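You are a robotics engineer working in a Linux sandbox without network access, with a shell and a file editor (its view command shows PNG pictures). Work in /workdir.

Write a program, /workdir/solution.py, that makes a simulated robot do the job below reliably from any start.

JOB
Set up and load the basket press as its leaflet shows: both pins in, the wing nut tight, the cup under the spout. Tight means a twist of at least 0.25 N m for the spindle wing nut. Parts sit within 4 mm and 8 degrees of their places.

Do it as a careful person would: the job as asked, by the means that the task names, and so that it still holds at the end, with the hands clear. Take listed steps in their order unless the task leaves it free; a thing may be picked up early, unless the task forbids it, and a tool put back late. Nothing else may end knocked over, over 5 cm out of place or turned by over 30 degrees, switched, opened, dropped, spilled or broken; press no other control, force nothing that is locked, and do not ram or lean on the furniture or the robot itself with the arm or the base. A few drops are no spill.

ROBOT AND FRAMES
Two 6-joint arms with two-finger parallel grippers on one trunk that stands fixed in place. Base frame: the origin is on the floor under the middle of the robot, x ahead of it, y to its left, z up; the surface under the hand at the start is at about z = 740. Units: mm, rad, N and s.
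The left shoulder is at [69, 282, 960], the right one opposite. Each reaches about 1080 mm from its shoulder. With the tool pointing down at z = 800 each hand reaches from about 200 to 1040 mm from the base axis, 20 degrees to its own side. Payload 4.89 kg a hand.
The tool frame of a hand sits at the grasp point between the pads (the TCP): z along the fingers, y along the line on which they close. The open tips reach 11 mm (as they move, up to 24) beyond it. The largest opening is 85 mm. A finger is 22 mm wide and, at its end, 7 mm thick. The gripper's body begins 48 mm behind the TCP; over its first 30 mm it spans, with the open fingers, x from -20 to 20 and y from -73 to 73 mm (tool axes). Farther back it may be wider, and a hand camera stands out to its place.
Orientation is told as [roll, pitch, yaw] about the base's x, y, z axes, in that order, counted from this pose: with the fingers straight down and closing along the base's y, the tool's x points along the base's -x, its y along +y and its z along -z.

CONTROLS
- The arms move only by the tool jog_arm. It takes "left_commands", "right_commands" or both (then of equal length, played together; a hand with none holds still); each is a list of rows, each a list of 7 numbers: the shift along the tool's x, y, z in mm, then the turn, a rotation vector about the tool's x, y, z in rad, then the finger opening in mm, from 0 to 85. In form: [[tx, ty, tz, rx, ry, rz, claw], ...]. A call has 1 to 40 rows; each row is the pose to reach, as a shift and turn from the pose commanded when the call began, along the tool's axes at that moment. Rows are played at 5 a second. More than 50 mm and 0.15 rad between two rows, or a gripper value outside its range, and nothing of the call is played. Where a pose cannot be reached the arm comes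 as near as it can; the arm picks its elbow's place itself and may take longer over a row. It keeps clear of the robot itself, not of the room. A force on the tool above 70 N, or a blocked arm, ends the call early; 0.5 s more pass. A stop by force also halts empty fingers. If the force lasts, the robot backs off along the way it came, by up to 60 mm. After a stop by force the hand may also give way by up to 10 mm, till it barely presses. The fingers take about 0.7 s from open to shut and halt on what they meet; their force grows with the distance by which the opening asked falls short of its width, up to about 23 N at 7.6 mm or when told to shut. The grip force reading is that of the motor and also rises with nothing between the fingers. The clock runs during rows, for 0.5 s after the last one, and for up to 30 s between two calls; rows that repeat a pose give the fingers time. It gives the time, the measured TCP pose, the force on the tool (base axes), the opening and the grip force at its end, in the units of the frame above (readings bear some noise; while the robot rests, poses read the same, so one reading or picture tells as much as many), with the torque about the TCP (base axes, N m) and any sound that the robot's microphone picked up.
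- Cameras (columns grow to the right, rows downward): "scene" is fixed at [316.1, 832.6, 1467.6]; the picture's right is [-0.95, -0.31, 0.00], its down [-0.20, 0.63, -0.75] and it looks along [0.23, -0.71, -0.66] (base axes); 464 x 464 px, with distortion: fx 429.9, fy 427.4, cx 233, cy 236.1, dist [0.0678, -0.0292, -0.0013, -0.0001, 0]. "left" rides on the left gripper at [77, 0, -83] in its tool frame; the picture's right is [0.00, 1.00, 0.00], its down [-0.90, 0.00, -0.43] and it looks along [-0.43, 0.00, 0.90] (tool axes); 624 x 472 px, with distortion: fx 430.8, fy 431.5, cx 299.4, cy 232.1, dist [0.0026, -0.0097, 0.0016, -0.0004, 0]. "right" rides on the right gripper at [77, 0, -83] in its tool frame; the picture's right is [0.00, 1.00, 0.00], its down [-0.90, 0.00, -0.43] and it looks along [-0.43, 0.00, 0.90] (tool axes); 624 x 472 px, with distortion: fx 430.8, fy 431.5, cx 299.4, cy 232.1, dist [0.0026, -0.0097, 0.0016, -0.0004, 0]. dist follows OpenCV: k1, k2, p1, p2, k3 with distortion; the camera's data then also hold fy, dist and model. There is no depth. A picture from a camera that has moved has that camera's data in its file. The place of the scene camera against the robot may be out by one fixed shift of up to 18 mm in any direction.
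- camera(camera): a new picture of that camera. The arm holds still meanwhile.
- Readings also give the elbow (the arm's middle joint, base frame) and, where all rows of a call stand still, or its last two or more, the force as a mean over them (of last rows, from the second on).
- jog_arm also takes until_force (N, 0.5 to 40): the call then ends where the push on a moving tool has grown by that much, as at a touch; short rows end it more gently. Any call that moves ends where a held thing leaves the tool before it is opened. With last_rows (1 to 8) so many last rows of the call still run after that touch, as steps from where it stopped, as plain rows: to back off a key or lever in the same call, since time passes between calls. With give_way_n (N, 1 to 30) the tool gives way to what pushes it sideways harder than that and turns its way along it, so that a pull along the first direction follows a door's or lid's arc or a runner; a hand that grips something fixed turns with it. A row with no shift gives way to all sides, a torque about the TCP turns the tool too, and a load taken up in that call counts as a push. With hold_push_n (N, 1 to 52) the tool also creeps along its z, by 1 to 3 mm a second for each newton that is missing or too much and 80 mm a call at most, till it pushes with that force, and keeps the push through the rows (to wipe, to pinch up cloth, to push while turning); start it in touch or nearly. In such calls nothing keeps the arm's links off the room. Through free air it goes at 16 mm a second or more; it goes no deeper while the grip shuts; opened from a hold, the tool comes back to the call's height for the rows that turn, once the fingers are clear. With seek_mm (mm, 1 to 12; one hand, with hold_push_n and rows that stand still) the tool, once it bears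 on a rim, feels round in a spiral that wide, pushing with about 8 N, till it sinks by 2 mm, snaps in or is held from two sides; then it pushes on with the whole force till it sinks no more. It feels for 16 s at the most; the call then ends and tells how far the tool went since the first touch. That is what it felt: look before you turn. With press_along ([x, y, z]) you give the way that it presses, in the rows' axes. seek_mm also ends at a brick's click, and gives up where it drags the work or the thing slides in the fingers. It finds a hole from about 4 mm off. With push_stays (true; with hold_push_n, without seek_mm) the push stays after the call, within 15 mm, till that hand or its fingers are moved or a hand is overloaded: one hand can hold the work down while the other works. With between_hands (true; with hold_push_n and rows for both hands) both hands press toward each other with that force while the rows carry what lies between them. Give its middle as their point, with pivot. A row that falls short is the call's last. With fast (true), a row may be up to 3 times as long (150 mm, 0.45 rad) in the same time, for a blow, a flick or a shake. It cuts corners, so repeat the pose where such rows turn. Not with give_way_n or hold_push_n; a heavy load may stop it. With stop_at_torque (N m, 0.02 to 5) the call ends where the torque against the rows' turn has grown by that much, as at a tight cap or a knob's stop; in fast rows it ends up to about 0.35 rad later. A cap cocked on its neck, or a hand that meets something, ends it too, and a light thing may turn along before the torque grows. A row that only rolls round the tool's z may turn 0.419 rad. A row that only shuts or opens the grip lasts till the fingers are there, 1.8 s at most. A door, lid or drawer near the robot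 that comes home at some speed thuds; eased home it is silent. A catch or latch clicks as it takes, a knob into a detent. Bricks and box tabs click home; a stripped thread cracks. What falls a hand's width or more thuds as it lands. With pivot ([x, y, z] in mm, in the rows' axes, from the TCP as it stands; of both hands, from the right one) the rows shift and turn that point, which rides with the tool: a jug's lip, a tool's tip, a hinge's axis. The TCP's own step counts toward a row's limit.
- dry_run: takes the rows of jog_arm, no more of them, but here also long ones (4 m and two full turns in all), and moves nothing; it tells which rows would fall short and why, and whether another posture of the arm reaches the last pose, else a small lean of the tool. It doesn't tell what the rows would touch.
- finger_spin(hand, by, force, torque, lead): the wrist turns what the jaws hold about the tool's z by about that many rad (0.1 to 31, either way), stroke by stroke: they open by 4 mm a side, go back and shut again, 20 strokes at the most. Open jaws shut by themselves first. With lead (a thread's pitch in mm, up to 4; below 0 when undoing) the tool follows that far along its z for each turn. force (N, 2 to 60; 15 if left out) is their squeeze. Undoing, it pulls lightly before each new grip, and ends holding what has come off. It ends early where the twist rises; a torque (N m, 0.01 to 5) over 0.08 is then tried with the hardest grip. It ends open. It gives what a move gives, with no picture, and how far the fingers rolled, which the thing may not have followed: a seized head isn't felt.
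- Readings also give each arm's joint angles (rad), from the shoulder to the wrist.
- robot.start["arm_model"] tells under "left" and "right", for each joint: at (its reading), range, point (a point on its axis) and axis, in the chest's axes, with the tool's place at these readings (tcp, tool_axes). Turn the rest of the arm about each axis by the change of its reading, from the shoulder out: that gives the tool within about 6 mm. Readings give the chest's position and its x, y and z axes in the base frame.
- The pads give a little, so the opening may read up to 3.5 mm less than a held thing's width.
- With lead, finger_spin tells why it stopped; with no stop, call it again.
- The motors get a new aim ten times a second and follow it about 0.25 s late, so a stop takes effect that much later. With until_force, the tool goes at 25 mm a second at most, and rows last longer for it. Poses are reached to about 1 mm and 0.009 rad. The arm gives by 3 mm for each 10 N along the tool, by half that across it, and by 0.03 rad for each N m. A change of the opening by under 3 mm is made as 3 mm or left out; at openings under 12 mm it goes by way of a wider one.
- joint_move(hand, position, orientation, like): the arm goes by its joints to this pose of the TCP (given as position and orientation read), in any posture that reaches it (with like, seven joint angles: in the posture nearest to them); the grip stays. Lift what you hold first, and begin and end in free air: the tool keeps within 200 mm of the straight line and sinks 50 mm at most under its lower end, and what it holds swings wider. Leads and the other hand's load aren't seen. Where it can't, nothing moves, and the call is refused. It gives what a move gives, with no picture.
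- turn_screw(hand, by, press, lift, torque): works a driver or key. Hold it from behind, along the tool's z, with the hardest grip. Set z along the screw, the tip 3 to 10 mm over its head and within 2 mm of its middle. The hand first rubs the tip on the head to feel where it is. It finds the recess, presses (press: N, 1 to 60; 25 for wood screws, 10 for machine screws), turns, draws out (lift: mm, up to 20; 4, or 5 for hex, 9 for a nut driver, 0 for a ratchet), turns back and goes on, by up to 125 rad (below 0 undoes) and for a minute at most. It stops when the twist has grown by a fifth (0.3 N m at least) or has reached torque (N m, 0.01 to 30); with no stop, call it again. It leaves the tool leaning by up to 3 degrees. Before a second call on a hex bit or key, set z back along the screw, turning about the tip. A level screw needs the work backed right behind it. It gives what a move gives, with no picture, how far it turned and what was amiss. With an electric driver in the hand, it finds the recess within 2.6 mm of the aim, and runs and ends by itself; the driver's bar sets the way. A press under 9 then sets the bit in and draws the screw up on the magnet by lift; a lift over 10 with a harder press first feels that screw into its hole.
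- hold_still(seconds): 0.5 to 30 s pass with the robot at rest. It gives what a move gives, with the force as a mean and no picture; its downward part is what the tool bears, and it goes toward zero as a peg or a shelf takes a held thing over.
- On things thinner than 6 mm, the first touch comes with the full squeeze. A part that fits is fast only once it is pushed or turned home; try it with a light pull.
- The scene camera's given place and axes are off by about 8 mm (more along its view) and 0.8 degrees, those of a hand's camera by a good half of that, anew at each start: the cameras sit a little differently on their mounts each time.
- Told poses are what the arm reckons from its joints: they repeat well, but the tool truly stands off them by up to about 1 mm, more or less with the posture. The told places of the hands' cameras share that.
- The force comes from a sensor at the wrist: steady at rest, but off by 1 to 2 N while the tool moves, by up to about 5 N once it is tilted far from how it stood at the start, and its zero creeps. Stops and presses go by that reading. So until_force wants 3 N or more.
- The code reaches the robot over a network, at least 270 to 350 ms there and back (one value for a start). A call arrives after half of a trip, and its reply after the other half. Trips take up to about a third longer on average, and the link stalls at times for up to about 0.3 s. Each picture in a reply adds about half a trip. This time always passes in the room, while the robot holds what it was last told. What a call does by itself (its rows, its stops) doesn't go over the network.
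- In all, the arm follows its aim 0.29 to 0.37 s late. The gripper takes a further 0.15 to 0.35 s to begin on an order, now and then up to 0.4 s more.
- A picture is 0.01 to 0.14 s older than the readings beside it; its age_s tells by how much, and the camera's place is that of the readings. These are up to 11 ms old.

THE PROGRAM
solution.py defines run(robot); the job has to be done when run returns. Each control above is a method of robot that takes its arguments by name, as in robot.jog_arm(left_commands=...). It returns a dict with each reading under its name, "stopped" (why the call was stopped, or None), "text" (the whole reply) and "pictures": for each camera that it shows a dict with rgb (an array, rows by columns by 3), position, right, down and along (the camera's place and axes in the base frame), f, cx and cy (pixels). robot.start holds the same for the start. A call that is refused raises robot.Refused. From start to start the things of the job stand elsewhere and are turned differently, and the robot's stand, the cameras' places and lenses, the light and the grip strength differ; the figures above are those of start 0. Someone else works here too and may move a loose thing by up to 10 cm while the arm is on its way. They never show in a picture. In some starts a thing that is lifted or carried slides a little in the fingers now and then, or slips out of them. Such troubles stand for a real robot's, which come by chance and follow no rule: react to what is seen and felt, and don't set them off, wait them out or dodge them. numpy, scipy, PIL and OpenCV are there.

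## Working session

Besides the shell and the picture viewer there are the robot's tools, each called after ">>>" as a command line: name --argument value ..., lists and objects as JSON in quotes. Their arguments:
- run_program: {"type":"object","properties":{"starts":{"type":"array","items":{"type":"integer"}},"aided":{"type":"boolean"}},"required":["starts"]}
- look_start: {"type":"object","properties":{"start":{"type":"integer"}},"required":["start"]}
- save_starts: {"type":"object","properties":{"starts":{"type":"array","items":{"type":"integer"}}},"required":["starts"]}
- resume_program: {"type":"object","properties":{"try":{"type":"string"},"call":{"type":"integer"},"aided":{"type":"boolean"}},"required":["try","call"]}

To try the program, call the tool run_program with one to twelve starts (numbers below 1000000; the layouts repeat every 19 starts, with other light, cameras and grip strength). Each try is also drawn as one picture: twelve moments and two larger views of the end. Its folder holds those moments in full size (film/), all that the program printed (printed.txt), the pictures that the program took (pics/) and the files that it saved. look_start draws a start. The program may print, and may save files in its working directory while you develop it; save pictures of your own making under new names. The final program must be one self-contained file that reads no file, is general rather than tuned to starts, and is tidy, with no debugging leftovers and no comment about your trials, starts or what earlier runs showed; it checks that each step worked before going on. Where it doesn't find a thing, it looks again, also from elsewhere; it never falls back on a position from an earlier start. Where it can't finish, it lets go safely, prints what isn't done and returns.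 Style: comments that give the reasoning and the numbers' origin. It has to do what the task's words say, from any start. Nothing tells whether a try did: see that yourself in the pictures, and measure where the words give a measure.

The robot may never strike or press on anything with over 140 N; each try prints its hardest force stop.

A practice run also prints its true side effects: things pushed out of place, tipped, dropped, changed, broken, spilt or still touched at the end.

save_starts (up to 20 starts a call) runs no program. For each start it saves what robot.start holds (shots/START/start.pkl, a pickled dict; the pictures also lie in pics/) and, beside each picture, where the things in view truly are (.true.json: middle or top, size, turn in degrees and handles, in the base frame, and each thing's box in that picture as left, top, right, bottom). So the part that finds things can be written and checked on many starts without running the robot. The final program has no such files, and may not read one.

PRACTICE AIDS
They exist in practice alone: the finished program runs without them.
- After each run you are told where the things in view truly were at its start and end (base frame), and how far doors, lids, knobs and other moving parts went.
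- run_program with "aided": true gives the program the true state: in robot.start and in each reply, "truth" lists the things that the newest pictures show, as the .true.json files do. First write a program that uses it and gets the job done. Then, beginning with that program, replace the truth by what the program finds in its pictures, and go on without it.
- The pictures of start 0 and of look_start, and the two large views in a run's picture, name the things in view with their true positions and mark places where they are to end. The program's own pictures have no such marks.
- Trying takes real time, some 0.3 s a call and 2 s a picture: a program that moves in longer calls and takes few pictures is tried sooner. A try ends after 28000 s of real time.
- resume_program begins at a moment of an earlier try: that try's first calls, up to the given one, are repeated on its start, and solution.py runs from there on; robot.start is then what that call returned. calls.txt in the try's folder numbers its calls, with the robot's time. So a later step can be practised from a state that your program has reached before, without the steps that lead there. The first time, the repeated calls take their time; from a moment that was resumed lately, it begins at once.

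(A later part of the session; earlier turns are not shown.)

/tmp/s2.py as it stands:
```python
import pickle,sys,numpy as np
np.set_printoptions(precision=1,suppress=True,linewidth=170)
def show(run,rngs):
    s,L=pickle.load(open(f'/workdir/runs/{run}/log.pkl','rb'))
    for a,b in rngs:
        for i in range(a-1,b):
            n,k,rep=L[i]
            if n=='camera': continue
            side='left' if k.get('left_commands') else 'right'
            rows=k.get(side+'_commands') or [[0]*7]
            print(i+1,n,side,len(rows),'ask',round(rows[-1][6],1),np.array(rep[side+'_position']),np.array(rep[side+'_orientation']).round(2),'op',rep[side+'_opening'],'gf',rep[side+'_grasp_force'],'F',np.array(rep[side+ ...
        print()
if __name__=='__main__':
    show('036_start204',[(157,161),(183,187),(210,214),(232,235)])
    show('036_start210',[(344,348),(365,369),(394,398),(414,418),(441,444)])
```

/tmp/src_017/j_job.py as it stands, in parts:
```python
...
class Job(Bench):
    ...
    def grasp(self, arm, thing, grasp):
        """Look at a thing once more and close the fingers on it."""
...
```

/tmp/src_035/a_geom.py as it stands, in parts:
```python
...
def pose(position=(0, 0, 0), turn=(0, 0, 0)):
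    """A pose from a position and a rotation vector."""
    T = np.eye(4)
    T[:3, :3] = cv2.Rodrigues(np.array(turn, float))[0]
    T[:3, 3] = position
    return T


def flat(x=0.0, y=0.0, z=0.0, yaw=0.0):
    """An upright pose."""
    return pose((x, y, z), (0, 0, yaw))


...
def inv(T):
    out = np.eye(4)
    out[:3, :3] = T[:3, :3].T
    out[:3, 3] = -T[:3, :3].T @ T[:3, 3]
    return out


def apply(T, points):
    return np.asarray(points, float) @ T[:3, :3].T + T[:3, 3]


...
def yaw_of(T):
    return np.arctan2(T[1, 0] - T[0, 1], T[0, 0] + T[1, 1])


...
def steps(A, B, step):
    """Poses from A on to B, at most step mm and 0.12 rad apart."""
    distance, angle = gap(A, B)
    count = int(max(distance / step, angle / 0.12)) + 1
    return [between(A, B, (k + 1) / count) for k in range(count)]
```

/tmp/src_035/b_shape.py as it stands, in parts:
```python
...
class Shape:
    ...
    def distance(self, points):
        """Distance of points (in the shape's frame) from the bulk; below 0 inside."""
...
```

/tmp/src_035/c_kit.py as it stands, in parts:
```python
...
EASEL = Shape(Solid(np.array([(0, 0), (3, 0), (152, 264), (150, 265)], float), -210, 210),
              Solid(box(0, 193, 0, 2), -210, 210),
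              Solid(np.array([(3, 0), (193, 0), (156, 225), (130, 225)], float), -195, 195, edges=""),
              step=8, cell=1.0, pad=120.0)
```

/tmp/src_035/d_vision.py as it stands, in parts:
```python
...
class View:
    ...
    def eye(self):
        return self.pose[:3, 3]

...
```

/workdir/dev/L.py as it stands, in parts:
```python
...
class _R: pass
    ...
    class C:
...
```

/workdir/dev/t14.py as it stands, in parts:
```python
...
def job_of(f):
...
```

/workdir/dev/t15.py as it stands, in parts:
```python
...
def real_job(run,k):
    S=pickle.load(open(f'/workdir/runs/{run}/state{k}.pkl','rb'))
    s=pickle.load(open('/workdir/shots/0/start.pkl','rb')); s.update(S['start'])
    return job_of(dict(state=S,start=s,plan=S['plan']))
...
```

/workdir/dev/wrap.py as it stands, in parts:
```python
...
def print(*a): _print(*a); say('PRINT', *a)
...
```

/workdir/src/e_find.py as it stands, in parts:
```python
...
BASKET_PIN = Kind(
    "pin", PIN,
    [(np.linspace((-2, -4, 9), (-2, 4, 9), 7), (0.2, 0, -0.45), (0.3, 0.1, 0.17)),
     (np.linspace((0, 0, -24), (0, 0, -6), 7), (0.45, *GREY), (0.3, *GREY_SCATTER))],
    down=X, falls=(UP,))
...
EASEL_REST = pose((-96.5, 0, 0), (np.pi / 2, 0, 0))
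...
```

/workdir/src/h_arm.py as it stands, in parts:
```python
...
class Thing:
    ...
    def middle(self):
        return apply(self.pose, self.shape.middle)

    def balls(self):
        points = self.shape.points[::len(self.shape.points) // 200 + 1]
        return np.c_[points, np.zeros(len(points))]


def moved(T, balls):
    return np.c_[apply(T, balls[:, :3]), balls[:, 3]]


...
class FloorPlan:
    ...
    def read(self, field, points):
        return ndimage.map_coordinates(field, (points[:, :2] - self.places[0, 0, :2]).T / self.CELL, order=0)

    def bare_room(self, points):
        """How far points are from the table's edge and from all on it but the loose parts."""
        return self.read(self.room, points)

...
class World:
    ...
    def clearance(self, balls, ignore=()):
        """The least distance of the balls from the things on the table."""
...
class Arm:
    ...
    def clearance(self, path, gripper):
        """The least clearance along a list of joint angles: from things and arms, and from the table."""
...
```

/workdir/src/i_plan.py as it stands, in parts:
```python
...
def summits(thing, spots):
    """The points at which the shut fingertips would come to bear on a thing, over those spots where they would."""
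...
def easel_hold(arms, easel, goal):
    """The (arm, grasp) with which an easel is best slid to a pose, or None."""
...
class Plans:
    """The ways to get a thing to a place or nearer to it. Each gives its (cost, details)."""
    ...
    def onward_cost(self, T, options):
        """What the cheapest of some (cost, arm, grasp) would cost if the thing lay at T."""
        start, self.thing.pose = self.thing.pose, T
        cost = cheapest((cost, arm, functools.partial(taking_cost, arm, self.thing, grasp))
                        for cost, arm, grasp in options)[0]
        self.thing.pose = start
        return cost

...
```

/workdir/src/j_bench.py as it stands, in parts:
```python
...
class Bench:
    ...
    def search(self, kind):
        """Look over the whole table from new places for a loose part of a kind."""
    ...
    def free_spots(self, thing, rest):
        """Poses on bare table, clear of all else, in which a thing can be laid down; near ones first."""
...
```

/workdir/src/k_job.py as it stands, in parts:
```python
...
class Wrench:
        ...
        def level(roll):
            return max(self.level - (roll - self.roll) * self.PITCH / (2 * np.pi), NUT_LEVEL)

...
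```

```bash
cd /workdir && cat src/h_arm.py
```

```text
# --------------------------------------------------------------------------------------
# Moving: what stands in the way, and arms that go round it.
# --------------------------------------------------------------------------------------
FAR = 40.0  # clearances are only worked out up to this
TRAVEL_MARGIN = 15.0
TALLEST = 290.0  # nothing on the table is taller than a leaflet on its easel


class Trouble(Exception):
    """A step did not work out; the caller may try it another way."""


class Stuck(Exception):
    """The job cannot go on."""


class Surprise(Trouble):
    """The hand felt something else than it should have, near a point."""

    def __init__(self, point, message):
        super().__init__(message)
        self.point = point


class Lost(Surprise):
    """A thing is no longer where it was thought to be."""

    def __init__(self, thing, message):
        super().__init__(thing.middle, message)
        self.thing = thing


class Thing:
    """Something on the table, with the pose at which it was last seen or left."""

    def __init__(self, shape, T, kind=None, margin=0.0):
        self.shape, self.pose, self.kind, self.margin = shape, T, kind, margin
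        self.place = None  # the place in the press that it fills

    @property
    def middle(self):
        return apply(self.pose, self.shape.middle)

    def balls(self):
        points = self.shape.points[::len(self.shape.points) // 200 + 1]
        return np.c_[points, np.zeros(len(points))]


def moved(T, balls):
    return np.c_[apply(T, balls[:, :3]), balls[:, 3]]


def ball_gap(a, b):
    return (cdist(a[:, :3], b[:, :3]) - a[:, 3:] - b[:, 3]).min()


class FloorPlan:
    """Where the table is bare, apart from the known things on it."""
    CELL = 4.0

    def __init__(self, chart, things):
        self.places, bare = chart.grid(self.CELL), chart.bare(self.CELL)
        for thing in things:
            if thing.kind:  # a part will go, with its shadow and what it hides
                bare |= np.linalg.norm((self.places - thing.middle)[..., :2], axis=2) < thing.shape.radius + 12
        self.room, foreign = self.distances(~bare), ndimage.median_filter(~bare, 5)
        for thing in things:
            if not thing.kind:
                feet = apply(inv(thing.pose), self.places[foreign])
                foreign[foreign] = thing.shape.distance(feet) > 50
        self.broad = self.distances(self.distances(~foreign) > 35) - 35

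    def distances(self, cells):
        """How far each place is from the marked cells, and from the plan's border."""
        return ndimage.distance_transform_edt(np.pad(~cells, 1))[1:-1, 1:-1] * self.CELL

    def read(self, field, points):
        return ndimage.map_coordinates(field, (points[:, :2] - self.places[0, 0, :2]).T / self.CELL, order=0)

    def bare_room(self, points):
        """How far points are from the table's edge and from all on it but the loose parts."""
        return self.read(self.room, points)

    def broad_room(self, points):
        """How far points are from unknown things that are over 70 mm wide."""
        return self.read(self.broad, points)


class World:
    def __init__(self, table):
        self.table = table
        self.unseen = TALLEST  # the height of what may stand on the table without being known
        self.things, self.press = [], None
        self.floor_plan = None
        self.failed = []  # the grasps that did not work, and the easels that did not slide
        self.slack, self.leeway = 0.12, 0.0  # rad kept from the joints' ends; mm added to each clearance

    @contextlib.contextmanager
    def lenient(self, leeway):
        """Use up the reserve that plans keep, so that a part's slight slide does not undo one."""
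        before, self.slack, self.leeway = (self.slack, self.leeway), 0.05, leeway
        try:
            yield
        finally:
            self.slack, self.leeway = before

    def headroom(self, balls):
        """The least height of the balls over the table, and over what may stand on it unseen."""
        balls = balls[balls[:, 0] > 200]  # the shoulders stay behind this, and no part lies there
        heights = self.unseen
        if self.unseen and self.floor_plan:  # a foreign thing with a broad foot may be a stand with rods
            heights = np.where(self.floor_plan.broad_room(balls) < balls[:, 3] + TRAVEL_MARGIN, TALLEST, heights)
        return (balls[:, 2] - balls[:, 3] - self.table - heights).min(initial=FAR)

    def clearance(self, balls, ignore=()):
        """The least distance of the balls from the things on the table."""
        points, radii = balls[:, :3], balls[:, 3]
        least = FAR
        for thing in self.things:
            if thing not in ignore:
                near = np.linalg.norm(points - thing.middle, axis=1) - radii < thing.shape.radius + FAR
                if near.any():
                    distance = thing.shape.distance(apply(inv(thing.pose), points[near]))
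                    least = min(least, (distance - radii[near]).min() - thing.margin)
        return least

    def bulk(self, ignore=()):
        return [(thing.shape, thing.pose) for thing in self.things if thing not in ignore]

    def easels(self):
        return [(shape, T) for shape, T in self.bulk() if shape is EASEL]


class Arm:
    def __init__(self, robot, side, world):
        self.robot, self.side, self.world = robot, side, world
        self.outward = 1 if side == "left" else -1
        chest = pose(robot.start["chest position"])
        chest[:3, :3] = np.array(robot.start["chest axes"]).T
        self.kinematics = Kinematics(robot.start["arm_model"][side], chest, self.outward)
        self.lens, self.other = Lens(), None
        self.held, self.hold, self.grasp = None, None, None  # hold: its pose in the tool's frame
        self.note(robot.start)
        self.told_aim, self.asked_opening = self.told, WIDE  # what was last commanded
        self.mount = inv(self.told) @ View(robot.start["pictures"][side], self.lens, self.screws).told
        self.aside = flat(340, self.outward * 600, TABLE + 400) @ TOOL_DOWN  # where it waits for the other
        self.parked = self.body(self.kinematics.solve(self.aside))
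        self.rng = np.random.default_rng(1)

    # ---- readings and pictures
    def note(self, reply):
        def reading(name):
            return np.array(reply[f"{self.side}_{name}"], float)

        self.told = pose(reading("position"), Rotation.from_euler("xyz", reading("orientation")).as_rotvec()) @ TOOL_DOWN
        self.joints = reading("joint angles")[[0, 1, 3, 4, 5, 6]]
        self.screws = self.kinematics.screws(self.joints)
        self.force, self.torque = reading("force"), reading("wrist_torque")
        self.opening, self.squeeze = float(reading("opening")), float(reading("grasp_force"))
        self.stopped = reply["stopped"]
        if self.held:
            self.held.pose = self.tool @ self.hold

    @property
    def tool(self):
        return self.lens.correction(self.screws) @ self.told

    @property
    def aim(self):
        return self.lens.correction(self.screws) @ self.told_aim

    def fingers(self):
        return [(FINGER, self.tool @ T) for T in finger_poses(min(self.opening, WIDE))]

    def look(self):
        picture = self.robot.camera(camera=self.side)["pictures"][self.side]
        return View(picture, self.lens, self.screws, self.fingers() + self.other.fingers())

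    def aimed(self, target, distance, heading=0.0, slant=0.0):
        """The tool pose from which the camera sees the target, slanting by that much toward heading."""
        camera = flat(*target, heading) @ pose(turn=(0, -slant, 0)) @ TOOL_DOWN @ flat(z=-distance, yaw=np.pi / 2)
        return camera @ inv(self.mount @ self.lens.offset)

    def downward(self):
        """The way down, along the tool's axes."""
        return [float(-part) for part in self.aim[2, :3]]

    # ---- plain moves
    def send(self, poses, opening=None, **options):
        """Play tool poses as rows; returns why it stopped early, if it did."""
        if opening is not None:
            self.asked_opening = float(np.clip(opening, 0, WIDE))
        poses = list(poses)
        while poses:
            rows = []
            while poses and len(rows) < 40:
                step = inv(self.aim) @ poses[0]
                if rows and np.linalg.norm(turn_of(step)) > 3.1416:  # a rotation vector wraps at pi
                    break
                rows.append([*map(float, step[:3, 3]), *map(float, turn_of(step)), self.asked_opening])
                last = self.told_aim @ pose(rows[-1][:3], rows[-1][3:6])
                poses.pop(0)
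            reply = self.robot.jog_arm(**{f"{self.side}_commands": rows}, **options)
            self.note(reply)
            self.other.note(reply)
            self.told_aim = self.told if self.stopped or "hold_push_n" in options else last
            if self.held and (self.opening < self.grasp.width / 2 or "left the tool" in str(self.stopped)):
                thing, self.held = self.held, None
                raise Lost(thing, f"the {thing.kind.name} slipped out of the fingers")
            if self.stopped:
                break
        return self.stopped

    def line(self, goal, step=25.0, opening=None, **options):
        return self.send(steps(self.aim, goal, step), opening, **options)

    def rise(self, *heights):
        """Go straight up through these heights, one row each."""
        self.send([shifted(self.aim, height * UP) for height in heights])

    def grip(self, opening):
        self.send([self.aim] * 2, opening)

    # ---- planned moves
    def body(self, joints):
        """The arm and its hand as balls, for the other arm to keep off."""
        hand = moved(self.kinematics.tool(joints), gripper_balls(round(self.opening)))
        return np.vstack([*self.kinematics.balls(joints), hand[::2]])

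    def clearance(self, path, gripper):
        """The least clearance along a list of joint angles: from things and arms, and from the table."""
        other, balls, least = self.other.body(self.other.joints), [], FAR
        for joints in path:
            wrist, links = self.kinematics.balls(joints)
            hand = moved(self.kinematics.tool(joints), gripper)
            balls.append(np.vstack([hand, wrist, links]))
            least = min(least, ball_gap(hand[hand[:, 3] > 8], links), ball_gap(balls[-1], other))
        balls = np.vstack(balls)
        return np.array([min(least, self.world.clearance(balls, [self.held])), self.world.headroom(balls)])

    def room(self, T, opening, ignore=()):
        """The clearance at one tool pose, with the other arm parked; the tips may near the table."""
        world, joints = self.world, self.kinematics.solve(T, self.world.slack)
        hand = moved(T, gripper_balls(round(opening)))
        if joints is None or hand[:, 2].min() < world.table + 0.4:
            return -np.inf
        wrist, links = self.kinematics.balls(joints)
        bulky = hand[hand[:, 3] > 8]
        body = np.vstack([bulky, wrist, links])
        return world.leeway + min(ball_gap(bulky, links) - 10, ball_gap(body, self.other.parked) - FAR, world.headroom(body),
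                                  world.clearance(np.vstack([hand, wrist, links]), ignore))

    def sweep(self, start, end, step, turn):
        """Joint angles from start to end, so close that the tool moves by step and turn at most."""
        tools = [self.kinematics.tool(joints) for joints in np.linspace(start, end, 7)]
        count = 6 * max(max(d / step, a / turn) for d, a in map(gap, tools, tools[1:]))
        return np.linspace(start, end, int(count) + 2)

    def route(self, goal, opening):
        """A short chain of joint angles to the goal that keeps clear of everything."""
        solve = self.kinematics.solve
        gripper = gripper_balls(round(self.opening))
        if self.held:
            gripper = np.vstack([gripper, moved(self.hold, self.held.balls())])
        elif abs(opening - self.opening) > 5:
            gripper = np.vstack([gripper, gripper_balls(round(opening))])
        ends = [self.joints, solve(goal, slack=0.0)]
        if ends[1] is None:
            raise Trouble("a pose lies out of reach")
        # A leg that begins or ends in a tight place may stay as tight.
        margins = [np.minimum(TRAVEL_MARGIN, self.clearance([end], gripper) - 1) for end in ends]
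        if margins[1].min() < -5:
            raise Trouble("a pose is not clear")
        nodes, blocked, free = list(ends), set(), set()
        for scatter in (0, 0.15, 0.3, 0.5):
            # Waypoints: raised, and where the reach gives out drawn in toward the shoulder.
            for share, rise in itertools.product((0, 0.5, 1), (50, 110, 180, 260, 340)):
                T = self.kinematics.tool(ends[0] + share * (ends[1] - ends[0]) + self.rng.normal(size=6) * scatter)
                back = unit((self.kinematics.base - T[:3, 3]) * (1, 1, 0))
                options = (solve(shifted(T, rise * UP + pull * back)) for pull in (0, 60, 130, 220))
                joints = next((option for option in options if option is not None), None)
                if joints is not None and self.clearance([joints], gripper).min() > TRAVEL_MARGIN:
                    nodes.append(joints)
            places = np.array([self.kinematics.tool(joints)[:3, 3] for joints in nodes])
            costs = cdist(places, places) + 60 * cdist(nodes, nodes) + 30
            if margins[0][1] < 0:  # a hand that is down among unseen things leaves upward
                blocked |= {(0, k) for k in np.flatnonzero(unit(places - places[0])[:, 2] < 0.6)}
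            while chain := cheapest_chain(costs, blocked):
                for leg in zip(chain, chain[1:]):
                    if leg not in free:
                        margin = np.min([(TRAVEL_MARGIN,) * 2] + [margins[k] for k in leg if k < 2], axis=0)
                        path = self.sweep(nodes[leg[0]], nodes[leg[1]], 15, 0.12)
                        if (self.clearance(path, gripper) < margin).any():
                            blocked.add(leg)
                            break
                        free.add(leg)
                else:
                    return [nodes[k] for k in chain]
        raise Trouble("no clear way")

    def travel(self, goal, opening=None):
        # Rows count from the commanded pose, which is not told after a stop. In free air the
        # reading stands for it.
        self.told_aim = self.told
        opening = self.asked_opening if opening is None else opening
        chain = self.route(goal, opening)
        step = 30 if self.held else 45  # a row may be 50 mm and 0.15 rad
        path = np.vstack([self.sweep(a, b, step, 0.13)[1:] for a, b in zip(chain, chain[1:])])
        poses = [self.aim] + [self.kinematics.tool(joints) for joints in path]
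        # Ease in and out.
        poses = [between(poses[0], poses[1], 0.35)] + poses[1:-1] + [between(poses[-2], goal, 0.7), goal, goal]
        self.send(poses, opening)
        if self.stopped or gap(self.tool, goal)[0] > 12:
            raise Trouble(f"the {self.side} arm did not get there ({self.stopped})")
        self.told_aim = self.told


def cheapest_chain(costs, blocked):
    """Dijkstra from node 0 to node 1, leaving out the blocked legs."""
    queue, done = [(0.0, (0,))], set()
    while queue:
        cost, chain = heapq.heappop(queue)
        here = chain[-1]
        if here == 1:
            return chain
        if here not in done:
            done.add(here)
            for there in range(len(costs)):
                if there not in done and (here, there) not in blocked:
                    heapq.heappush(queue, (cost + costs[here, there], chain + (there,)))
    return None
```

```bash
cd /workdir && cat > /tmp/n1.py <<'E'
_s=open("/workdir/dev/t15.py").read(); exec(_s[:_s.rindex("if __na"+"me__")])
def ng_job(run,name):
    S=pickle.load(open(f'/workdir/runs/{run}/{name}.pkl','rb'))
    s=pickle.load(open('/workdir/shots/0/start.pkl','rb')); s.update(S['start'])
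    return job_of(dict(state=S,start=s,plan=S['plan']))
job=ng_job('036_start208','nograsp223'); w=job.world
for t in w.things: print(t.kind.name if t.kind else 'E' if t.shape is EASEL else 'P', t.middle.round(), round(np.degrees(yaw_of(t.pose@inv(EASEL_REST if t.shape is EASEL else np.eye(4))))), t.place and t.place.name)
t=[t for t in w.things if t.kind is BASKET_PIN and not t.place][0]
print(t.pose, [ (o.kind.name if o.kind else 'x', o.shape.distance(apply(inv(o.pose)@t.pose,t.balls()[:,:3])).min().round(1)) for o in w.things if o is not t])
pl=Plans(job.arms,t,job.places[3],job.free_spots(t,t.kind.rest))
print(len(pl.takings))
spots = t.middle + [(0, 0, 0), *(30 * level(k * np.pi / 6) for k in range(12))]
print(list(summits(t,spots)))
for way in (Plans.drag,Plans.make_way):
    t0=time.time(); print(way.__name__,way(pl),time.time()-t0)
E
python /tmp/n1.py; python - <<'E'
import cv2,glob
print(sorted(glob.glob('/workdir/runs/036_start208/film/*'))[:20])
E
```

```text
P [609. -40. 838.] 0 None
E [879. -64. 873.] 2 None
E [ 572. -660.  873.] -180 None
E [875. 750. 873.] 0 None
silver-hooped half [610. -40. 842.] -180 silver-hooped half
mash bag [445. 201. 766.] 53 None
mash bag [414.  46. 766.] 176 None
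half-moon board [ 519. -223.  747.] 10 None
half-moon board [ 487. -347.  747.] -61 None
thrust plate [ 613. -386.  751.] 0 None
wing nut [ 707. -231.  752.] 129 None
cup [528. 373. 761.] 0 None
pin block [ 716. -355.  751.] 90 None
press block [ 601. -233.  753.] 67 None
press block [ 410. -129.  753.] 107 None
black-hooped half [662. -39. 842.] 0 black-hooped half
pin [770.  53. 747.] -107 None
pin [ 635. -117.  859.] 135 first pin
[[  0.01   0.95  -0.3  767.46]
 [  0.01  -0.3   -0.95  46.03]
 [ -1.     0.    -0.02 747.31]
 [  0.     0.     0.     1.  ]] [('x', np.float64(28.5)), ('x', np.float64(3.2)), ('x', np.float64(488.0)), ('x', np.float64(463.3)), ('silver-hooped half', np.float64(137.2)), ('mash bag', np.float64(327.0)), ('mash bag', np.float64(319.2)), ('half-moon board', np.float64(321.5)), ('half-moon board', np.float64(411.0)), ('thrust plate', np.float64(417.5)), ('wing nut', np.float64(245.5)), ('cup', np.float64(364.6)), ('pin block', np.float64(349.2)), ('press block', np.float64(280.6)), ('press block', np.float64(372.2)), ('black-hooped half', np.float64(102.8)), ('pin', np.float64(210.4))]
0
[]
drag (inf, None) 0.049216508865356445
make_way (inf, None) 0.3234102725982666
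['/workdir/runs/036_start208/film/00_0s.png', '/workdir/runs/036_start208/film/01_68s.png', '/workdir/runs/036_start208/film/02_122s.png', '/workdir/runs/036_start208/film/03_252s.png', '/workdir/runs/036_start208/film/04_371s.png', '/workdir/runs/036_start208/film/05_578s.png', '/workdir/runs/036_start208/film/06_813s.png', '/workdir/runs/036_start208/film/07_1180s.png', '/workdir/runs/036_start208/film/08_1393s.png', '/workdir/runs/036_start208/film/09_1724s.png', '/workdir/runs/036_start208/film/10_2015s.png', '/workdir/runs/036_start208/film/11_2413s.png']
```

```bash
cd /workdir && cat > /tmp/n2.py <<'E'
exec(open('/tmp/n1.py').read().split("for t in w.things: print")[0])
t=[t for t in w.things if t.kind is BASKET_PIN and not t.place][0]
pl=Plans(job.arms,t,job.places[3],job.free_spots(t,t.kind.rest))
easel=w.things[1]; holds=[(grasp.cost, arm, grasp) for arm, grasp in pl.holds]
print(w.clearance(moved(easel.pose,easel.balls()),[easel]))
for x, y, turn in itertools.product((-100, -60, 0, 60, 100), (-70, 0, 70), (-0.3, 0, 0.3)):
    way = steps(easel.pose, easel.pose @ inv(EASEL_REST) @ flat(x, y, yaw=turn) @ EASEL_REST, 15)
    swept = np.vstack([moved(T, easel.balls()) for T in way])
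    beyond = (swept[:, 2] < w.table + 30) & (EASEL.distance(apply(inv(easel.pose), swept[:, :3])) > 30)
    c=w.clearance(swept,[easel]); b=w.floor_plan.bare_room(swept[beyond]).min(initial=99)
    if c>0:
        start, easel.pose = easel.pose, way[-1]; cost=pl.onward_cost(t.pose,holds); easel.pose=start
        print(x,y,turn,round(c,1),b,round(cost,2),easel_hold(job.arms,easel,way[-1]) is not None)
E
python /tmp/n2.py
```

```text
4.122614882546221
0 -70 -0.3 6.0 0.0 0.25 False
0 -70 0 3.6 0.0 inf False
0 0 -0.3 12.5 0.0 0.25 False
0 0 0 4.1 99.0 inf False
0 0 0.3 1.4 0.0 inf False
0 70 -0.3 7.0 0.0 inf False
0 70 0 3.5 12.0 inf False
60 -70 -0.3 18.5 0.0 0.25 False
60 -70 0 11.1 0.0 0.25 False
60 -70 0.3 4.7 0.0 inf False
60 0 -0.3 21.6 0.0 0.25 False
60 0 0 12.7 0.0 0.25 False
60 0 0.3 6.6 0.0 0.25 False
60 70 -0.3 17.1 0.0 0.25 False
60 70 0 12.3 0.0 0.25 False
60 70 0.3 7.4 0.0 0.25 False
100 -70 -0.3 18.8 0.0 0.25 False
100 -70 0 12.7 0.0 0.25 False
100 -70 0.3 9.1 0.0 0.25 False
100 0 -0.3 18.7 0.0 0.25 False
100 0 0 14.9 0.0 0.25 False
100 0 0.3 8.9 0.0 0.25 False
100 70 -0.3 17.0 0.0 0.25 False
100 70 0 13.1 0.0 0.25 False
100 70 0.3 9.4 0.0 0.25 False
```

```bash
cd /workdir && f(){ echo "== $1 $2"; grep -v "\] fit\|\] find\|\] climb" runs/036_start$1/trace.txt | cut -c1-210 | grep -B$3 -m1 "$2"; }; f 207 "does not go" 18; f 203 "does not go" 22; f 206 "does not go" 18; f 210 "bag does not go" 18; f 205 "not between" 3;  f 208 "not between" 3; f 113 "met something" 8
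```

```text
== 207 does not go
[113 401s] see_again [380.75 24.47 775.97] (0.1s)
[118 412s] see_hold [381.24 24.72 866.88] slide [0.12 0.65 0.39] [ 0.14 -0.51 1.49] (0.1s)
[118 412s] take opening 7.2 squeeze 25.1 force [ 0. 0.8 -2.8] (0.3s)
[121 423s] see_hold [605.39 60.62 988.74] slide [-0.52 0.12 -0.28] [ 0.02 -1.41 1.25] (0.2s)
[124 432s] see_hold [605.22 60.53 849.12] slide [-0.34 0.42 -0.1 ] [ 0.04 -1.21 1.16] (0.1s)
[128 439s] jog_arm left 5 {'until_force': 4} [579.7 49. 891.7] F [ 1. -0.4 -0.9] T [-0.07 0.08 -0.08] op 7.2 24.7 stopped in row 3 (left hand): the force on the tool changed by as much
[128 439s] touch_down 3.19 force [ 1. -0.4 -0.9] (0.0s)
[128 439s] seat silver-hooped half False (0.0s)
[131 443s] see_hold [604.66 61.08 989.64] slide [-0.32 0.53 -0.32] [ 0.2 -2.26 0.75] (0.1s)
[134 452s] see_hold [606.21 60.75 849.91] slide [-0.39 0.41 -0.35] [ 0.2 -2.17 0.58] (0.1s)
[138 458s] jog_arm left 5 {'until_force': 4} [579.2 48.9 891.8] F [ 1.1 -0.2 -0.4] T [-0.09 0.08 -0.07] op 7.2 25.1 stopped in row 3 (left hand): the force on the tool changed by as much
[138 458s] touch_down 3.44 force [ 1.1 -0.2 -0.4] (0.0s)
[138 458s] seat silver-hooped half False (0.0s)
[141 463s] see_hold [605.3 61.24 988.94] slide [-0.28 0.2 -0.42] [ 0.28 -2.86 0.23] (0.1s)
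[144 472s] see_hold [605.54 60.43 849.5 ] slide [-0.26 0.67 -0.43] [ 0.21 -2.95 0.09] (0.1s)
[148 479s] jog_arm left 5 {'until_force': 4} [580. 49. 891.6] F [ 0.9 -0.3 -0.8] T [-0.08 0.07 -0.07] op 6.8 24.5 stopped in row 3 (left hand): the force on the tool changed by as much
[148 479s] touch_down 3.40 force [ 0.9 -0.3 -0.8] (0.0s)
[148 479s] seat silver-hooped half False (0.0s)
[150 483s] PRINT silver-hooped half: the silver-hooped half does not go into its place
== 203 does not go
[81 267s] identify black-hooped half q 0.46 [806.5 306.29 788.51] tilt 129 (15.7s)
[81 267s] examine black-hooped half [808.32 307.08 789.68] missing 0 last [817.69 310.68 831.14] [157.73 -2.9 -74.78] (17.7s)
[81 267s] review [752.54 317.93 877.28] (24.0s)
[81 267s] choose black-hooped half: pass_over at [807. 306. 789.] left w7.5 cost 0.19 lean 8 G [ 5.85 57.3 -3. ] [ 69.69 -11.04 147.75] (3.3s)
[85 296s] see_again [806.46 306.37 788.76] (0.2s)
[90 306s] see_hold [805.98 307.24 879.18] slide [ 0.17 0.03 -0.55] [-0.7 0.3 0.6] (0.2s)
[90 306s] take opening 7.0 squeeze 28.0 force [ 0.9 -0.2 -1.2] (0.5s)
[92 311s] see_hold [ 500.79 110.64 1037.36] slide [-0.26 -0.55 -0.92] [-0.94 0.33 0.64] (0.2s)
[103 343s] see_hold [ 330.52 -120.3 855.62] slide [ 1.19 -0.58 0.78] [-0.22 0.11 -0.91] (0.1s)
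[105 350s] jog_arm right 8 {'until_force': 4} [ 360.3 -121.3 815.8] F [-0.3 -0.2 1. ] T [ 0.06 -0.06 0.02] op 8.2 27.2 stopped in row 8 (right hand): the force on the tool changed by as muc
[105 350s] touch_down -1.01 force [-0.3 -0.2 1. ] (0.0s)
[107 353s] put_aside (0.4s)
[107 353s] choose black-hooped half: bring at [ 330. -120. 776.] right w7.5 cost 1.15 lean 36 G [55.99 9.88 83.47] [ -87.21 -120.03 -28.33] (2.6s)
[109 359s] see_again [ 330.5 -120.19 775.96] (0.1s)
[114 368s] see_hold [ 328.71 -119.21 866.87] slide [ 0.27 0.05 -0.09] [-0.17 -0.22 2.45] (0.1s)
[114 368s] take opening 7.4 squeeze 27.9 force [-1.1 -0.2 -1.1] (0.3s)
[116 374s] see_hold [711.77 109.28 988.2 ] slide [ 0.16 0.25 -0.15] [ 0.05 -0.11 2.48] (0.1s)
[118 382s] jog_arm right 28 {'until_force': 6} [741.1 120.3 916.1] F [-1.4 0.2 -0.6] T [ 0.08 -0.14 -0.2 ] op 7.4 27.6 stopped in row 27 (right hand): the force on the tool changed by as mu
[121 386s] see_hold [709.98 110.4 989.22] slide [ 0.17 0.17 -0.17] [ 0.19 -0.26 2.77] (0.2s)
[123 394s] jog_arm right 28 {'until_force': 6} [739.6 120.8 916.2] F [-1.6 -0.1 0. ] T [ 0.05 -0.06 -0.19] op 7.4 27.9 stopped in row 27 (right hand): the force on the tool changed by as mu
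[126 397s] see_hold [711.93 110.22 988.71] slide [ 0.13 0.18 -0.21] [ 0.45 -0.34 2.81] (0.1s)
[128 405s] jog_arm right 28 {'until_force': 6} [740.9 121.5 916.6] F [-1.3 0.5 -0.6] T [-0.02 -0.1 -0.18] op 7.4 27.6 stopped in row 27 (right hand): the force on the tool changed by as mu
[130 409s] PRINT black-hooped half: the black-hooped half does not go into its place
== 206 does not go
[302 949s] sits back mash bag True (0.5s)
[303 951s] ===== 5 front mash bag real 1590s
[303 951s] choose front mash bag: bring at [524. 410. 766.] left w46 cost 0.47 lean 12 G [ 24.5 -27.09 54.72] [-120.95 -120.95 -12.71] (0.7s)
[305 956s] see_again [523.5 410.83 766.12] ERR [ 0.5 -0.2 0.1] TRUE [523.0, 411.0, 766.0] yaw 103.0 tilt 0 (0.0s)
[310 966s] see_hold [523.32 410.69 855.33] slide [ 0.29 -0.36 0.18] [-0.2 -0.24 0.39] ERR [ 0.3 -0.3 -0.7] TRUE [523.0, 411.0, 856.0] yaw 103.0 tilt 0 (0.1s)
[310 966s] take opening 46.7 squeeze 35.8 force [ 0.6 0. -2.7] (0.2s)
[312 971s] see_hold [655.39 59.06 981.77] slide [ 0.3 -0.05 0.16] [-0.22 -0.4 0.19] ERR [-0.6 0.1 -0.2] TRUE [656.0, 59.0, 982.0] yaw 92.0 tilt 1 (0.1s)
[315 977s] see_hold [657.81 58.59 909.58] slide [0.37 0.05 0.23] [-0.23 -0.37 0.04] ERR [-0.2 -0.4 0.6] TRUE [658.0, 59.0, 909.0] yaw 92.0 tilt 0 (0.1s)
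[317 982s] jog_arm left 12 {'until_force': 5} [658.4 87.2 912.6] F [ 0.8 0.4 -1.3] T [0. 0.13 0.01] op 46.7 35.6 stopped in row 11 (left hand): the force on the tool changed by as muc
[317 982s] seat front mash bag False (0.0s)
[320 985s] see_hold [656.4 58.79 979.71] slide [ 0.58 -0.07 0.42] [-0.19 -0.22 -0.05] ERR [-0.6 -0.2 -0.3] TRUE [657.0, 59.0, 980.0] yaw 92.0 tilt 0 (0.1s)
[323 991s] see_hold [656.07 59.16 909.49] slide [ 0.55 -0.06 0.38] [-0.26 -0.33 -0.13] ERR [ 0.1 -0.8 -0.5] TRUE [656.0, 60.0, 910.0] yaw 92.0 tilt 0 (0.1s)
[325 995s] jog_arm left 12 {'until_force': 5} [656.8 87.6 932.3] F [0.9 0. 1.6] T [0.03 0.17 0. ] op 46.7 36.0 stopped in row 5 (left hand): the force on the tool changed by as much
[325 995s] seat front mash bag False (0.0s)
[328 998s] see_hold [655.46 59.11 979.85] slide [ 0.62 -0.11 0.44] [-0.23 -0.33 -0.21] ERR [-0.5 -0.9 -0.2] TRUE [656.0, 60.0, 980.0] yaw 92.0 tilt 0 (0.1s)
[331 1004s] see_hold [657.3 58.73 909.01] slide [ 0.64 -0.2 0.43] [-0.26 -0.42 -0.29] ERR [ 0.3 -0.3 0. ] TRUE [657.0, 59.0, 909.0] yaw 92.0 tilt 1 (0.1s)
[333 1008s] jog_arm left 12 {'until_force': 5} [657.6 87.3 912.2] F [ 0.9 0.4 -1.8] T [-0.02 0.14 0. ] op 46.7 36.0 stopped in row 11 (left hand): the force on the tool changed by as muc
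[333 1008s] seat front mash bag False (0.0s)
[335 1012s] PRINT front mash bag: the front mash bag does not go into its place
== 210 bag does not go
[515 1694s] seat back mash bag True (0.0s)
[519 1700s] measure back mash bag [-0.86 1.66 0.05] [-0.01 0. 1.44] err 2.5mm 1.4deg ERR [ 0.3 0.9 -0.2] TRUE [660.0, -38.0, 832.0] yaw -89.0 tilt 0 (0.7s)
[519 1700s] sits back mash bag True (0.7s)
[521 1711s] jog_arm left 19 {'until_force': 4} [664.9 -39.4 881.8] F [-0.6 -0.2 0.4] T [ 0.06 -0.06 -0.01] op 0.0 28.7 stopped in row 19 (left hand): the force on the tool changed by as muc
[523 1717s] slide left motion [ 1.36 -3.83 0. ] -1 lean 0 (0.1s)
[525 1719s] measure back mash bag [0.77 0.23 0.05] [-0. -0.01 -1.05] err 0.8mm 1.0deg ERR [ 1.9 0.3 -0.2] TRUE [660.0, -40.0, 832.0] yaw -89.0 tilt 0 (0.7s)
[525 1719s] sits back mash bag True (0.7s)
[526 1721s] ===== 5 front mash bag real 2479s
[526 1721s] choose front mash bag: bring at [397. 90. 766.] right w46 cost 0.47 lean 12 G [24.5 27.09 54.72] [ 120.95 -120.95 12.71] (1.5s)
[529 1737s] see_again [397.13 89.85 766.23] ERR [1.1 0.9 0.2] TRUE [396.0, 89.0, 766.0] yaw -62.0 tilt 0 (0.0s)
[534 1747s] see_hold [397.98 90.33 856.2 ] slide [-0.17 -0.71 -0.3 ] [ 0.32 0.13 -0.68] ERR [-0. 1.3 0.2] TRUE [398.0, 89.0, 856.0] yaw -63.0 tilt 0 (0.1s)
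[534 1747s] take opening 46.8 squeeze 36.3 force [ 0.7 0.2 -0.8] (0.5s)
[536 1755s] see_hold [611.54 -36.22 981.49] slide [-1.98 0.27 2.05] [-0.76 7.28 0.21] ERR [0.5 0.8 1.5] TRUE [611.0, -37.0, 980.0] yaw 88.0 tilt 0 (0.1s)
[538 1759s] jog_arm right 15 {'until_force': 6} [609.8 -63.9 993.7] F [-0.3 1.2 -1.4] T [0.13 0.03 0.07] op 46.8 36.3 stopped in row 5 (right hand): the force on the tool changed by as muc
[541 1762s] see_hold [609.28 -39.7 976.81] slide [-1.73 0.64 2.21] [-0.69 7.12 -0.11] ERR [1.3 1.3 0.8] TRUE [608.0, -41.0, 976.0] yaw 89.0 tilt 7 (0.1s)
[543 1767s] jog_arm right 15 {'until_force': 6} [609.2 -64.1 957.2] F [ 0.1 2.7 -2.6] T [0.04 0.18 0.1 ] op 46.8 36.6 stopped in row 13 (right hand): the force on the tool changed by as mu
[546 1770s] see_hold [610.47 -40.14 976.48] slide [-1.6 0.81 2.26] [-0.67 6.84 -0.2 ] ERR [1.5 0.9 0.5] TRUE [609.0, -41.0, 976.0] yaw 88.0 tilt 8 (0.1s)
[548 1774s] jog_arm right 15 {'until_force': 6} [610.9 -64.9 995.7] F [ 0.8 0.1 -0.1] T [-0.03 0.09 0.02] op 46.8 36.3 stopped in row 5 (right hand): the force on the tool changed by as muc
[550 1776s] PRINT front mash bag: the front mash bag does not go into its place
== 205 not between
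[398 1206s] ===== 7 front board real 1851s
[398 1206s] choose front board: bring at [ 616. -343. 747.] right w48 cost 1.45 lean 48 G [25. 33.78 24.61] [ 98.86 -98.86 44.01] (0.2s)
[401 1218s] see_again [ 615.83 -344.24 747.09] ERR [-0.2 -0.2 0.1] TRUE [616.0, -344.0, 747.0] yaw 177.0 tilt 0 (0.0s)
[406 1230s] PRINT front board: the half-moon board is not between the pads
== 208 not between
[60 222s] ===== 0 black-hooped half real 553s
[60 222s] choose black-hooped half: bring at [710. 190. 776.] left w7.5 cost 1.15 lean 36 G [ 51.1 -24.91 83.47] [-124.46 -90.43 -40.44] (2.9s)
[63 236s] see_again [710.57 190.28 775.95] (0.1s)
[68 248s] PRINT black-hooped half: the black-hooped half is not between the pads
== 113 met something
[559 1556s] INJECTED cup 7 [562. 236. 889.]
[559 1556s] PRINT cup: the cup was dropped on purpose
[577 1617s] identify cup q 0.42 [584.01 313.06 763. ] tilt 88 (4.1s)
[577 1617s] examine cup [583.83 313.48 762.58] missing 0 last [579.24 292.88 762.31] [-58.17 73.51 60.15] ERR [ 0. 0.1 -0. ] TRUE [584.0, 313.0, 763.0] yaw 166.0 tilt 87 (5.4s)
[577 1617s] review [562.02 236.49 888.61] (9.8s)
[577 1617s] choose cup: bring at [584. 313. 763.] left w47 cost 0.26 lean 64 G [-3. 0. 46.34] [ 0. 156. -0.] (0.1s)
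[581 1630s] see_again [583.82 313.65 763.06] ERR [-0.2 0.6 0.1] TRUE [584.0, 313.0, 763.0] yaw 166.0 tilt 87 (0.1s)
[583 1635s] jog_arm left 11 {'until_force': 6} [590.3 341.1 768.1] F [-3.2 1.3 -0.6] T [-0.18 -0.23 0.48] op 59.2 0.0 stopped in row 11 (left hand): the force on the tool changed by as muc
[584 1637s] PRINT cup: the fingers met something on the way to the cup
```

```bash
cd /workdir && python - <<'E'
exec(open('/tmp/s2.py').read().split("if __name__")[0])
show('036_start205',[(402,406)]); show('036_start208',[(64,68)]); show('036_start203',[(582,586)])
import glob,re,collections
D=collections.defaultdict(list)
for f in sorted(glob.glob('/workdir/runs/0[23]*/trace.txt')):
    L=open(f).read().split('\n')
    for a,b in zip(L,L[1:]):
        m=re.search(r'touch_down (-?[\d.]+)',a); n=re.search(r'seat (.*) (True|False)',b)
        if m and n: D[n[1]].append(float(m[1]))
for k,v in D.items(): v=np.array(v); print(k,len(v),np.percentile(v,[0,5,50,95,100]),np.sort(v)[-6:])
print()
for f in sorted(glob.glob('/workdir/runs/0[123]*/trace.txt')):
    L=open(f).read().split('\n')
    for a,b,c in zip(L,L[1:],L[2:]):
        A=re.search(r'fit mash bag 1v sup ([\d.]+) moved \[(.*?)\] \[(.*?)\]',a); B=re.search(r'fit mash bag 1v sup ([\d.]+) moved \[(.*?)\] \[(.*?)\]',b); C=re.search(r'see_hold \[(.*?)\] slide \[(.*?)\] \[(.*?)\] ERR \[(.*?)\] TRUE .* tilt (\d+)',c)
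        if A and B and C:
            v=lambda s:np.array(s.split(),float)
            if np.linalg.norm(v(B[2])-v(A[2]))>2.5 and float(B[1])>float(A[1])-0.04 or np.linalg.norm(v(C[4]))>2.6:
                print(f.split('/')[3],c[:12],A[1],B[1],v(B[2]),v(B[3]),'| slide',v(C[2]),v(C[3]),'ERR',v(C[4]),'tilt',C[5])
E
python dev/leant.py 036 2>&1 | grep least
```

```text
402 jog_arm right 3 ask 60.0 [ 685.7 -349.   798.9] [-0.   0.8 -0.1] op 60.5 gf 0.1 F [-0.5  2.6 -3.8] None
403 jog_arm right 11 ask 60.0 [ 649.2 -346.3  764.8] [-0.   0.8 -0.1] op 60.5 gf 0.1 F [-0.3  2.4 -3.7] None
404 jog_arm right 2 ask 0.0 [ 650.4 -346.6  766.9] [-0.   0.8 -0.1] op 42.9 gf 38.2 F [0.6 3.2 1.9] None
405 jog_arm right 2 ask 60.0 [ 651.5 -347.1  768. ] [-0.   0.8 -0.1] op 60.5 gf 0.1 F [-0.2  2.6 -4.1] None
406 jog_arm right 4 ask 60.0 [ 712.1 -350.5  822.2] [ 0.   0.8 -0.1] op 60.5 gf 0.0 F [-0.5  2.9 -4.5] None

64 jog_arm left 4 ask 21.5 [694.8 242.2 863.4] [-0.   0.6  1.2] op 21.6 gf 0.1 F [0.3 0.4 1.1] None
65 jog_arm left 11 ask 21.5 [686.3 214.4 823.1] [-0.   0.6  1.2] op 21.6 gf 0.0 F [0.1 0.7 1.2] None
66 jog_arm left 2 ask 0.0 [686.3 214.5 823.2] [-0.   0.6  1.2] op 0.0 gf 19.4 F [0.5 0.4 1.2] None
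67 jog_arm left 2 ask 21.5 [686.3 214.5 823.2] [-0.   0.6  1.2] op 21.9 gf 0.1 F [0.4 0.7 1.3] None
68 jog_arm left 4 ask 21.5 [700.9 261.9 891.7] [-0.   0.6  1.2] op 21.9 gf 0.1 F [0.5 0.3 1.1] None

582 jog_arm right 3 ask 62.0 [ 623.4 -174.3 1040.8] [-0.2 -0.2 -2.1] op 62.0 gf 0.0 F [-0.3 -0.4 -1. ] None
583 jog_arm right 11 ask 62.0 [ 609.9 -178.3  993.1] [-0.2 -0.2 -2.1] op 62.0 gf 0.0 F [ 0.  -0.8 -0.8] None
584 jog_arm right 2 ask 0.0 [ 609.4 -178.3  993.2] [-0.2 -0.2 -2.1] op 51.9 gf 28.1 F [-3.4 -0.1  2.2] None
585 jog_arm right 2 ask 62.0 [ 609.2 -178.4  993.4] [-0.2 -0.2 -2.1] op 62.4 gf 0.2 F [-0.4 -0.8 -1.1] None
586 jog_arm right 4 ask 62.0 [ 632.2 -170.8 1074.1] [-0.2 -0.2 -2.1] op 62.4 gf 0.1 F [-0.3 -0.6 -1.3] None

black-hooped half 58 [-0.9  0.3  0.6  1.1  1.4] [0.9 1.  1.1 1.1 1.3 1.4]
silver-hooped half 61 [-2.  -0.4  0.6  3.2  5.8] [1.  1.1 3.2 3.4 3.4 5.8]
first block 46 [-0.7 -0.   0.6  2.4  2.9] [1.5 1.6 2.2 2.5 2.7 2.9]
second block 42 [-2.1 -0.3  0.3  2.2  2.8] [1.4 1.6 1.8 2.2 2.2 2.8]
thrust plate 42 [-0.3 -0.1  0.6  1.4  2.8] [1.2 1.3 1.4 1.4 1.5 2.8]
wing nut 43 [-3.6 -1.6 -1.1 -0.1  0.2] [-0.5 -0.5 -0.3 -0.1 -0.1  0.2]
cup 39 [-1.1 -0.7 -0.1  0.7  0.8] [0.5 0.5 0.6 0.7 0.8 0.8]

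020_start69 [185 564s] s 0.71 0.72 [0.7 1.3 2.1] [ 4.8 -0.1 -1.1] | slide [ 1.1 -0.5 -0.1] [ 0.3 -0.8 -0. ] ERR [-1.2 -0.4 -0.5] tilt 1
020_start78 [212 591s] s 0.51 0.54 [-1.6 -0.9  2.2] [-4.5  0.1 -2.8] | slide [1.  0.4 0. ] [-0.3 -4.7  2.5] ERR [1.4 2.3 3.5] tilt 2
020_start78 [215 597s] s 0.44 0.49 [-1.2 -0.1 -0.5] [-0.3  0.1 -2. ] | slide [1.1 0.  0.1] [-0.4 -4.5  3. ] ERR [0.6 1.5 4. ] tilt 6
020_start81 [264 688s] s 0.64 0.73 [-1.4  1.5 -2.4] [ 4.9  0.3 -1.2] | slide [ 0.7 -0.1  1.1] [-0.4 -4.   1. ] ERR [ 0.3 -0.  -2.2] tilt 1
020_start82 [250 752s] s 0.69 0.71 [-0.7 -0.4  0.1] [-1.7  0.3 -0.8] | slide [1.  0.3 0.5] [-0.1 -0.2  0.3] ERR [-1.2 -1.7  1.7] tilt 0
035_start116 [219 644s] s 0.60 0.65 [ 0.7 -0.   3.4] [ 0.9 -2.5  0.8] | slide [ 1.6  0.1 -1.5] [ 0.1 -2.6 -0.5] ERR [-0.5  1.1  2.4] tilt 0
035_start116 [221 650s] s 0.60 0.63 [ 0.8 -0.3 -1.8] [-0.7 -0.2  0.7] | slide [ 1.6  0.7 -1.5] [ 0.1 -2.6 -0.8] ERR [-0.2  1.7  3.2] tilt 3
035_start116 [224 656s] s 0.64 0.65 [0.9 0.1 1.9] [ 0.9 -0.3  1. ] | slide [ 1.6  1.2 -1.6] [ 0.1 -2.8 -1. ] ERR [1.2 1.5 3.4] tilt 3
035_start119 [197 562s] s 0.69 0.70 [0.3 0.6 2.7] [ 2.1 -0.3  0.4] | slide [-0.9  0.5  0.8] [-0.1 -0.   0.6] ERR [0.2 1.  0. ] tilt 0
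036_start203 [576 1780s]  0.54 0.67 [1.6 0.3 1.1] [ 1.4 -9.3 -0.3] | slide [ 1.7  0.1 -0.2] [-0.3 -9.7  0.2] ERR [1.8 0.8 1.7] tilt 90
036_start203 [578 1789s]  0.69 0.71 [ 0.2  0.4 -0.8] [1.9 0.8 2.2] | slide [ 1.8  0.6 -0.2] [-0.5 -9.9  0.6] ERR [ 0.1  2.7 -0.7] tilt 153
036_start203 [589 1816s]  0.69 0.74 [ 0.5 -0.1  0.4] [ 0.  -3.7  0.3] | slide [0.6 0.9 0.1] [  0.1 -10.    0.5] ERR [3.3 1.3 1.7] tilt 90
036_start208 [320 1106s]  0.51 0.54 [ 2.2  3.  -2.2] [3.9 3.3 9.8] | slide [-0.7  0.1  3.2] [-0.2 -7.5  1.1] ERR [ 4.8  2.3 -1.6] tilt 28
036_start208 [331 1136s]  0.46 0.60 [ 1.5 -0.6  1.3] [ -0.3 -10.4   1.5] | slide [3.7 1.6 0.5] [  2.7 -18.8  -2.4] ERR [4.5 1.7 2. ] tilt 90
036_start208 [420 1407s]  0.44 0.59 [ 0.3 -0.2 -3.4] [ 1.5 -0.8 -0.2] | slide [-0.   0.7  3.5] [-0.4  2.2  0.2] ERR [ 1.4 -0.4 -2.4] tilt 90
036_start208 [422 1412s]  0.49 0.49 [-3.9 -4.8 -1.6] [  2.5   1.6 -12.1] | slide [-1.4  0.5  1.9] [ -0.3 -10.2   0.6] ERR [-0.6 -5.1  0.5] tilt 168
036_start208 [433 1444s]  0.42 0.53 [-1.7 -0.  -4.8] [-0.  10.4 -0. ] | slide [-3.3 -0.7  4.7] [0.2 0.8 0.8] ERR [ 3.7  0.1 -3.8] tilt 87
036_start208 [483 1613s]  0.33 0.57 [ 1.  -0.3 -5.2] [-0.2 -8.1  0.6] | slide [ 1.5 -0.1  1.4] [ 0.1 -8.1 -0.2] ERR [ 1.6  0.2 -3.8] tilt 90
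036_start208 [519 1744s]  0.60 0.65 [-1.1 -0.5 -3.6] [ 0.   7.2 -0.9] | slide [-0.9 -0.2  1. ] [0.3 6.9 1. ] ERR [-0.1 -0.1 -2.8] tilt 90
036_start208 [521 1749s]  0.62 0.63 [ 4.  -3.9 -1.2] [-3.4 -5.  11.8] | slide [-1.   0.4  3. ] [ 0.5 -6.3  0.6] ERR [ 1.3 -1.8 -0.9] tilt 30
36_start113 least (4.8, 222, 54)
36_start200 least (11.8, 637, 54)
36_start201 least (16.2, 504, 54)
36_start202 least (9.9, 602, 54)
36_start203 least (14.8, 262, 54)
36_start204 least (45.6, 598, 54)
36_start205 least (13.5, 248, 54)
36_start206 least (15.4, 588, 54)
36_start207 least (20.9, 586, 54)
36_start208 least (26.5, 135, 49)
36_start209 least (17.7, 173, 50)
36_start210 least (7.0, 347, 45)
```

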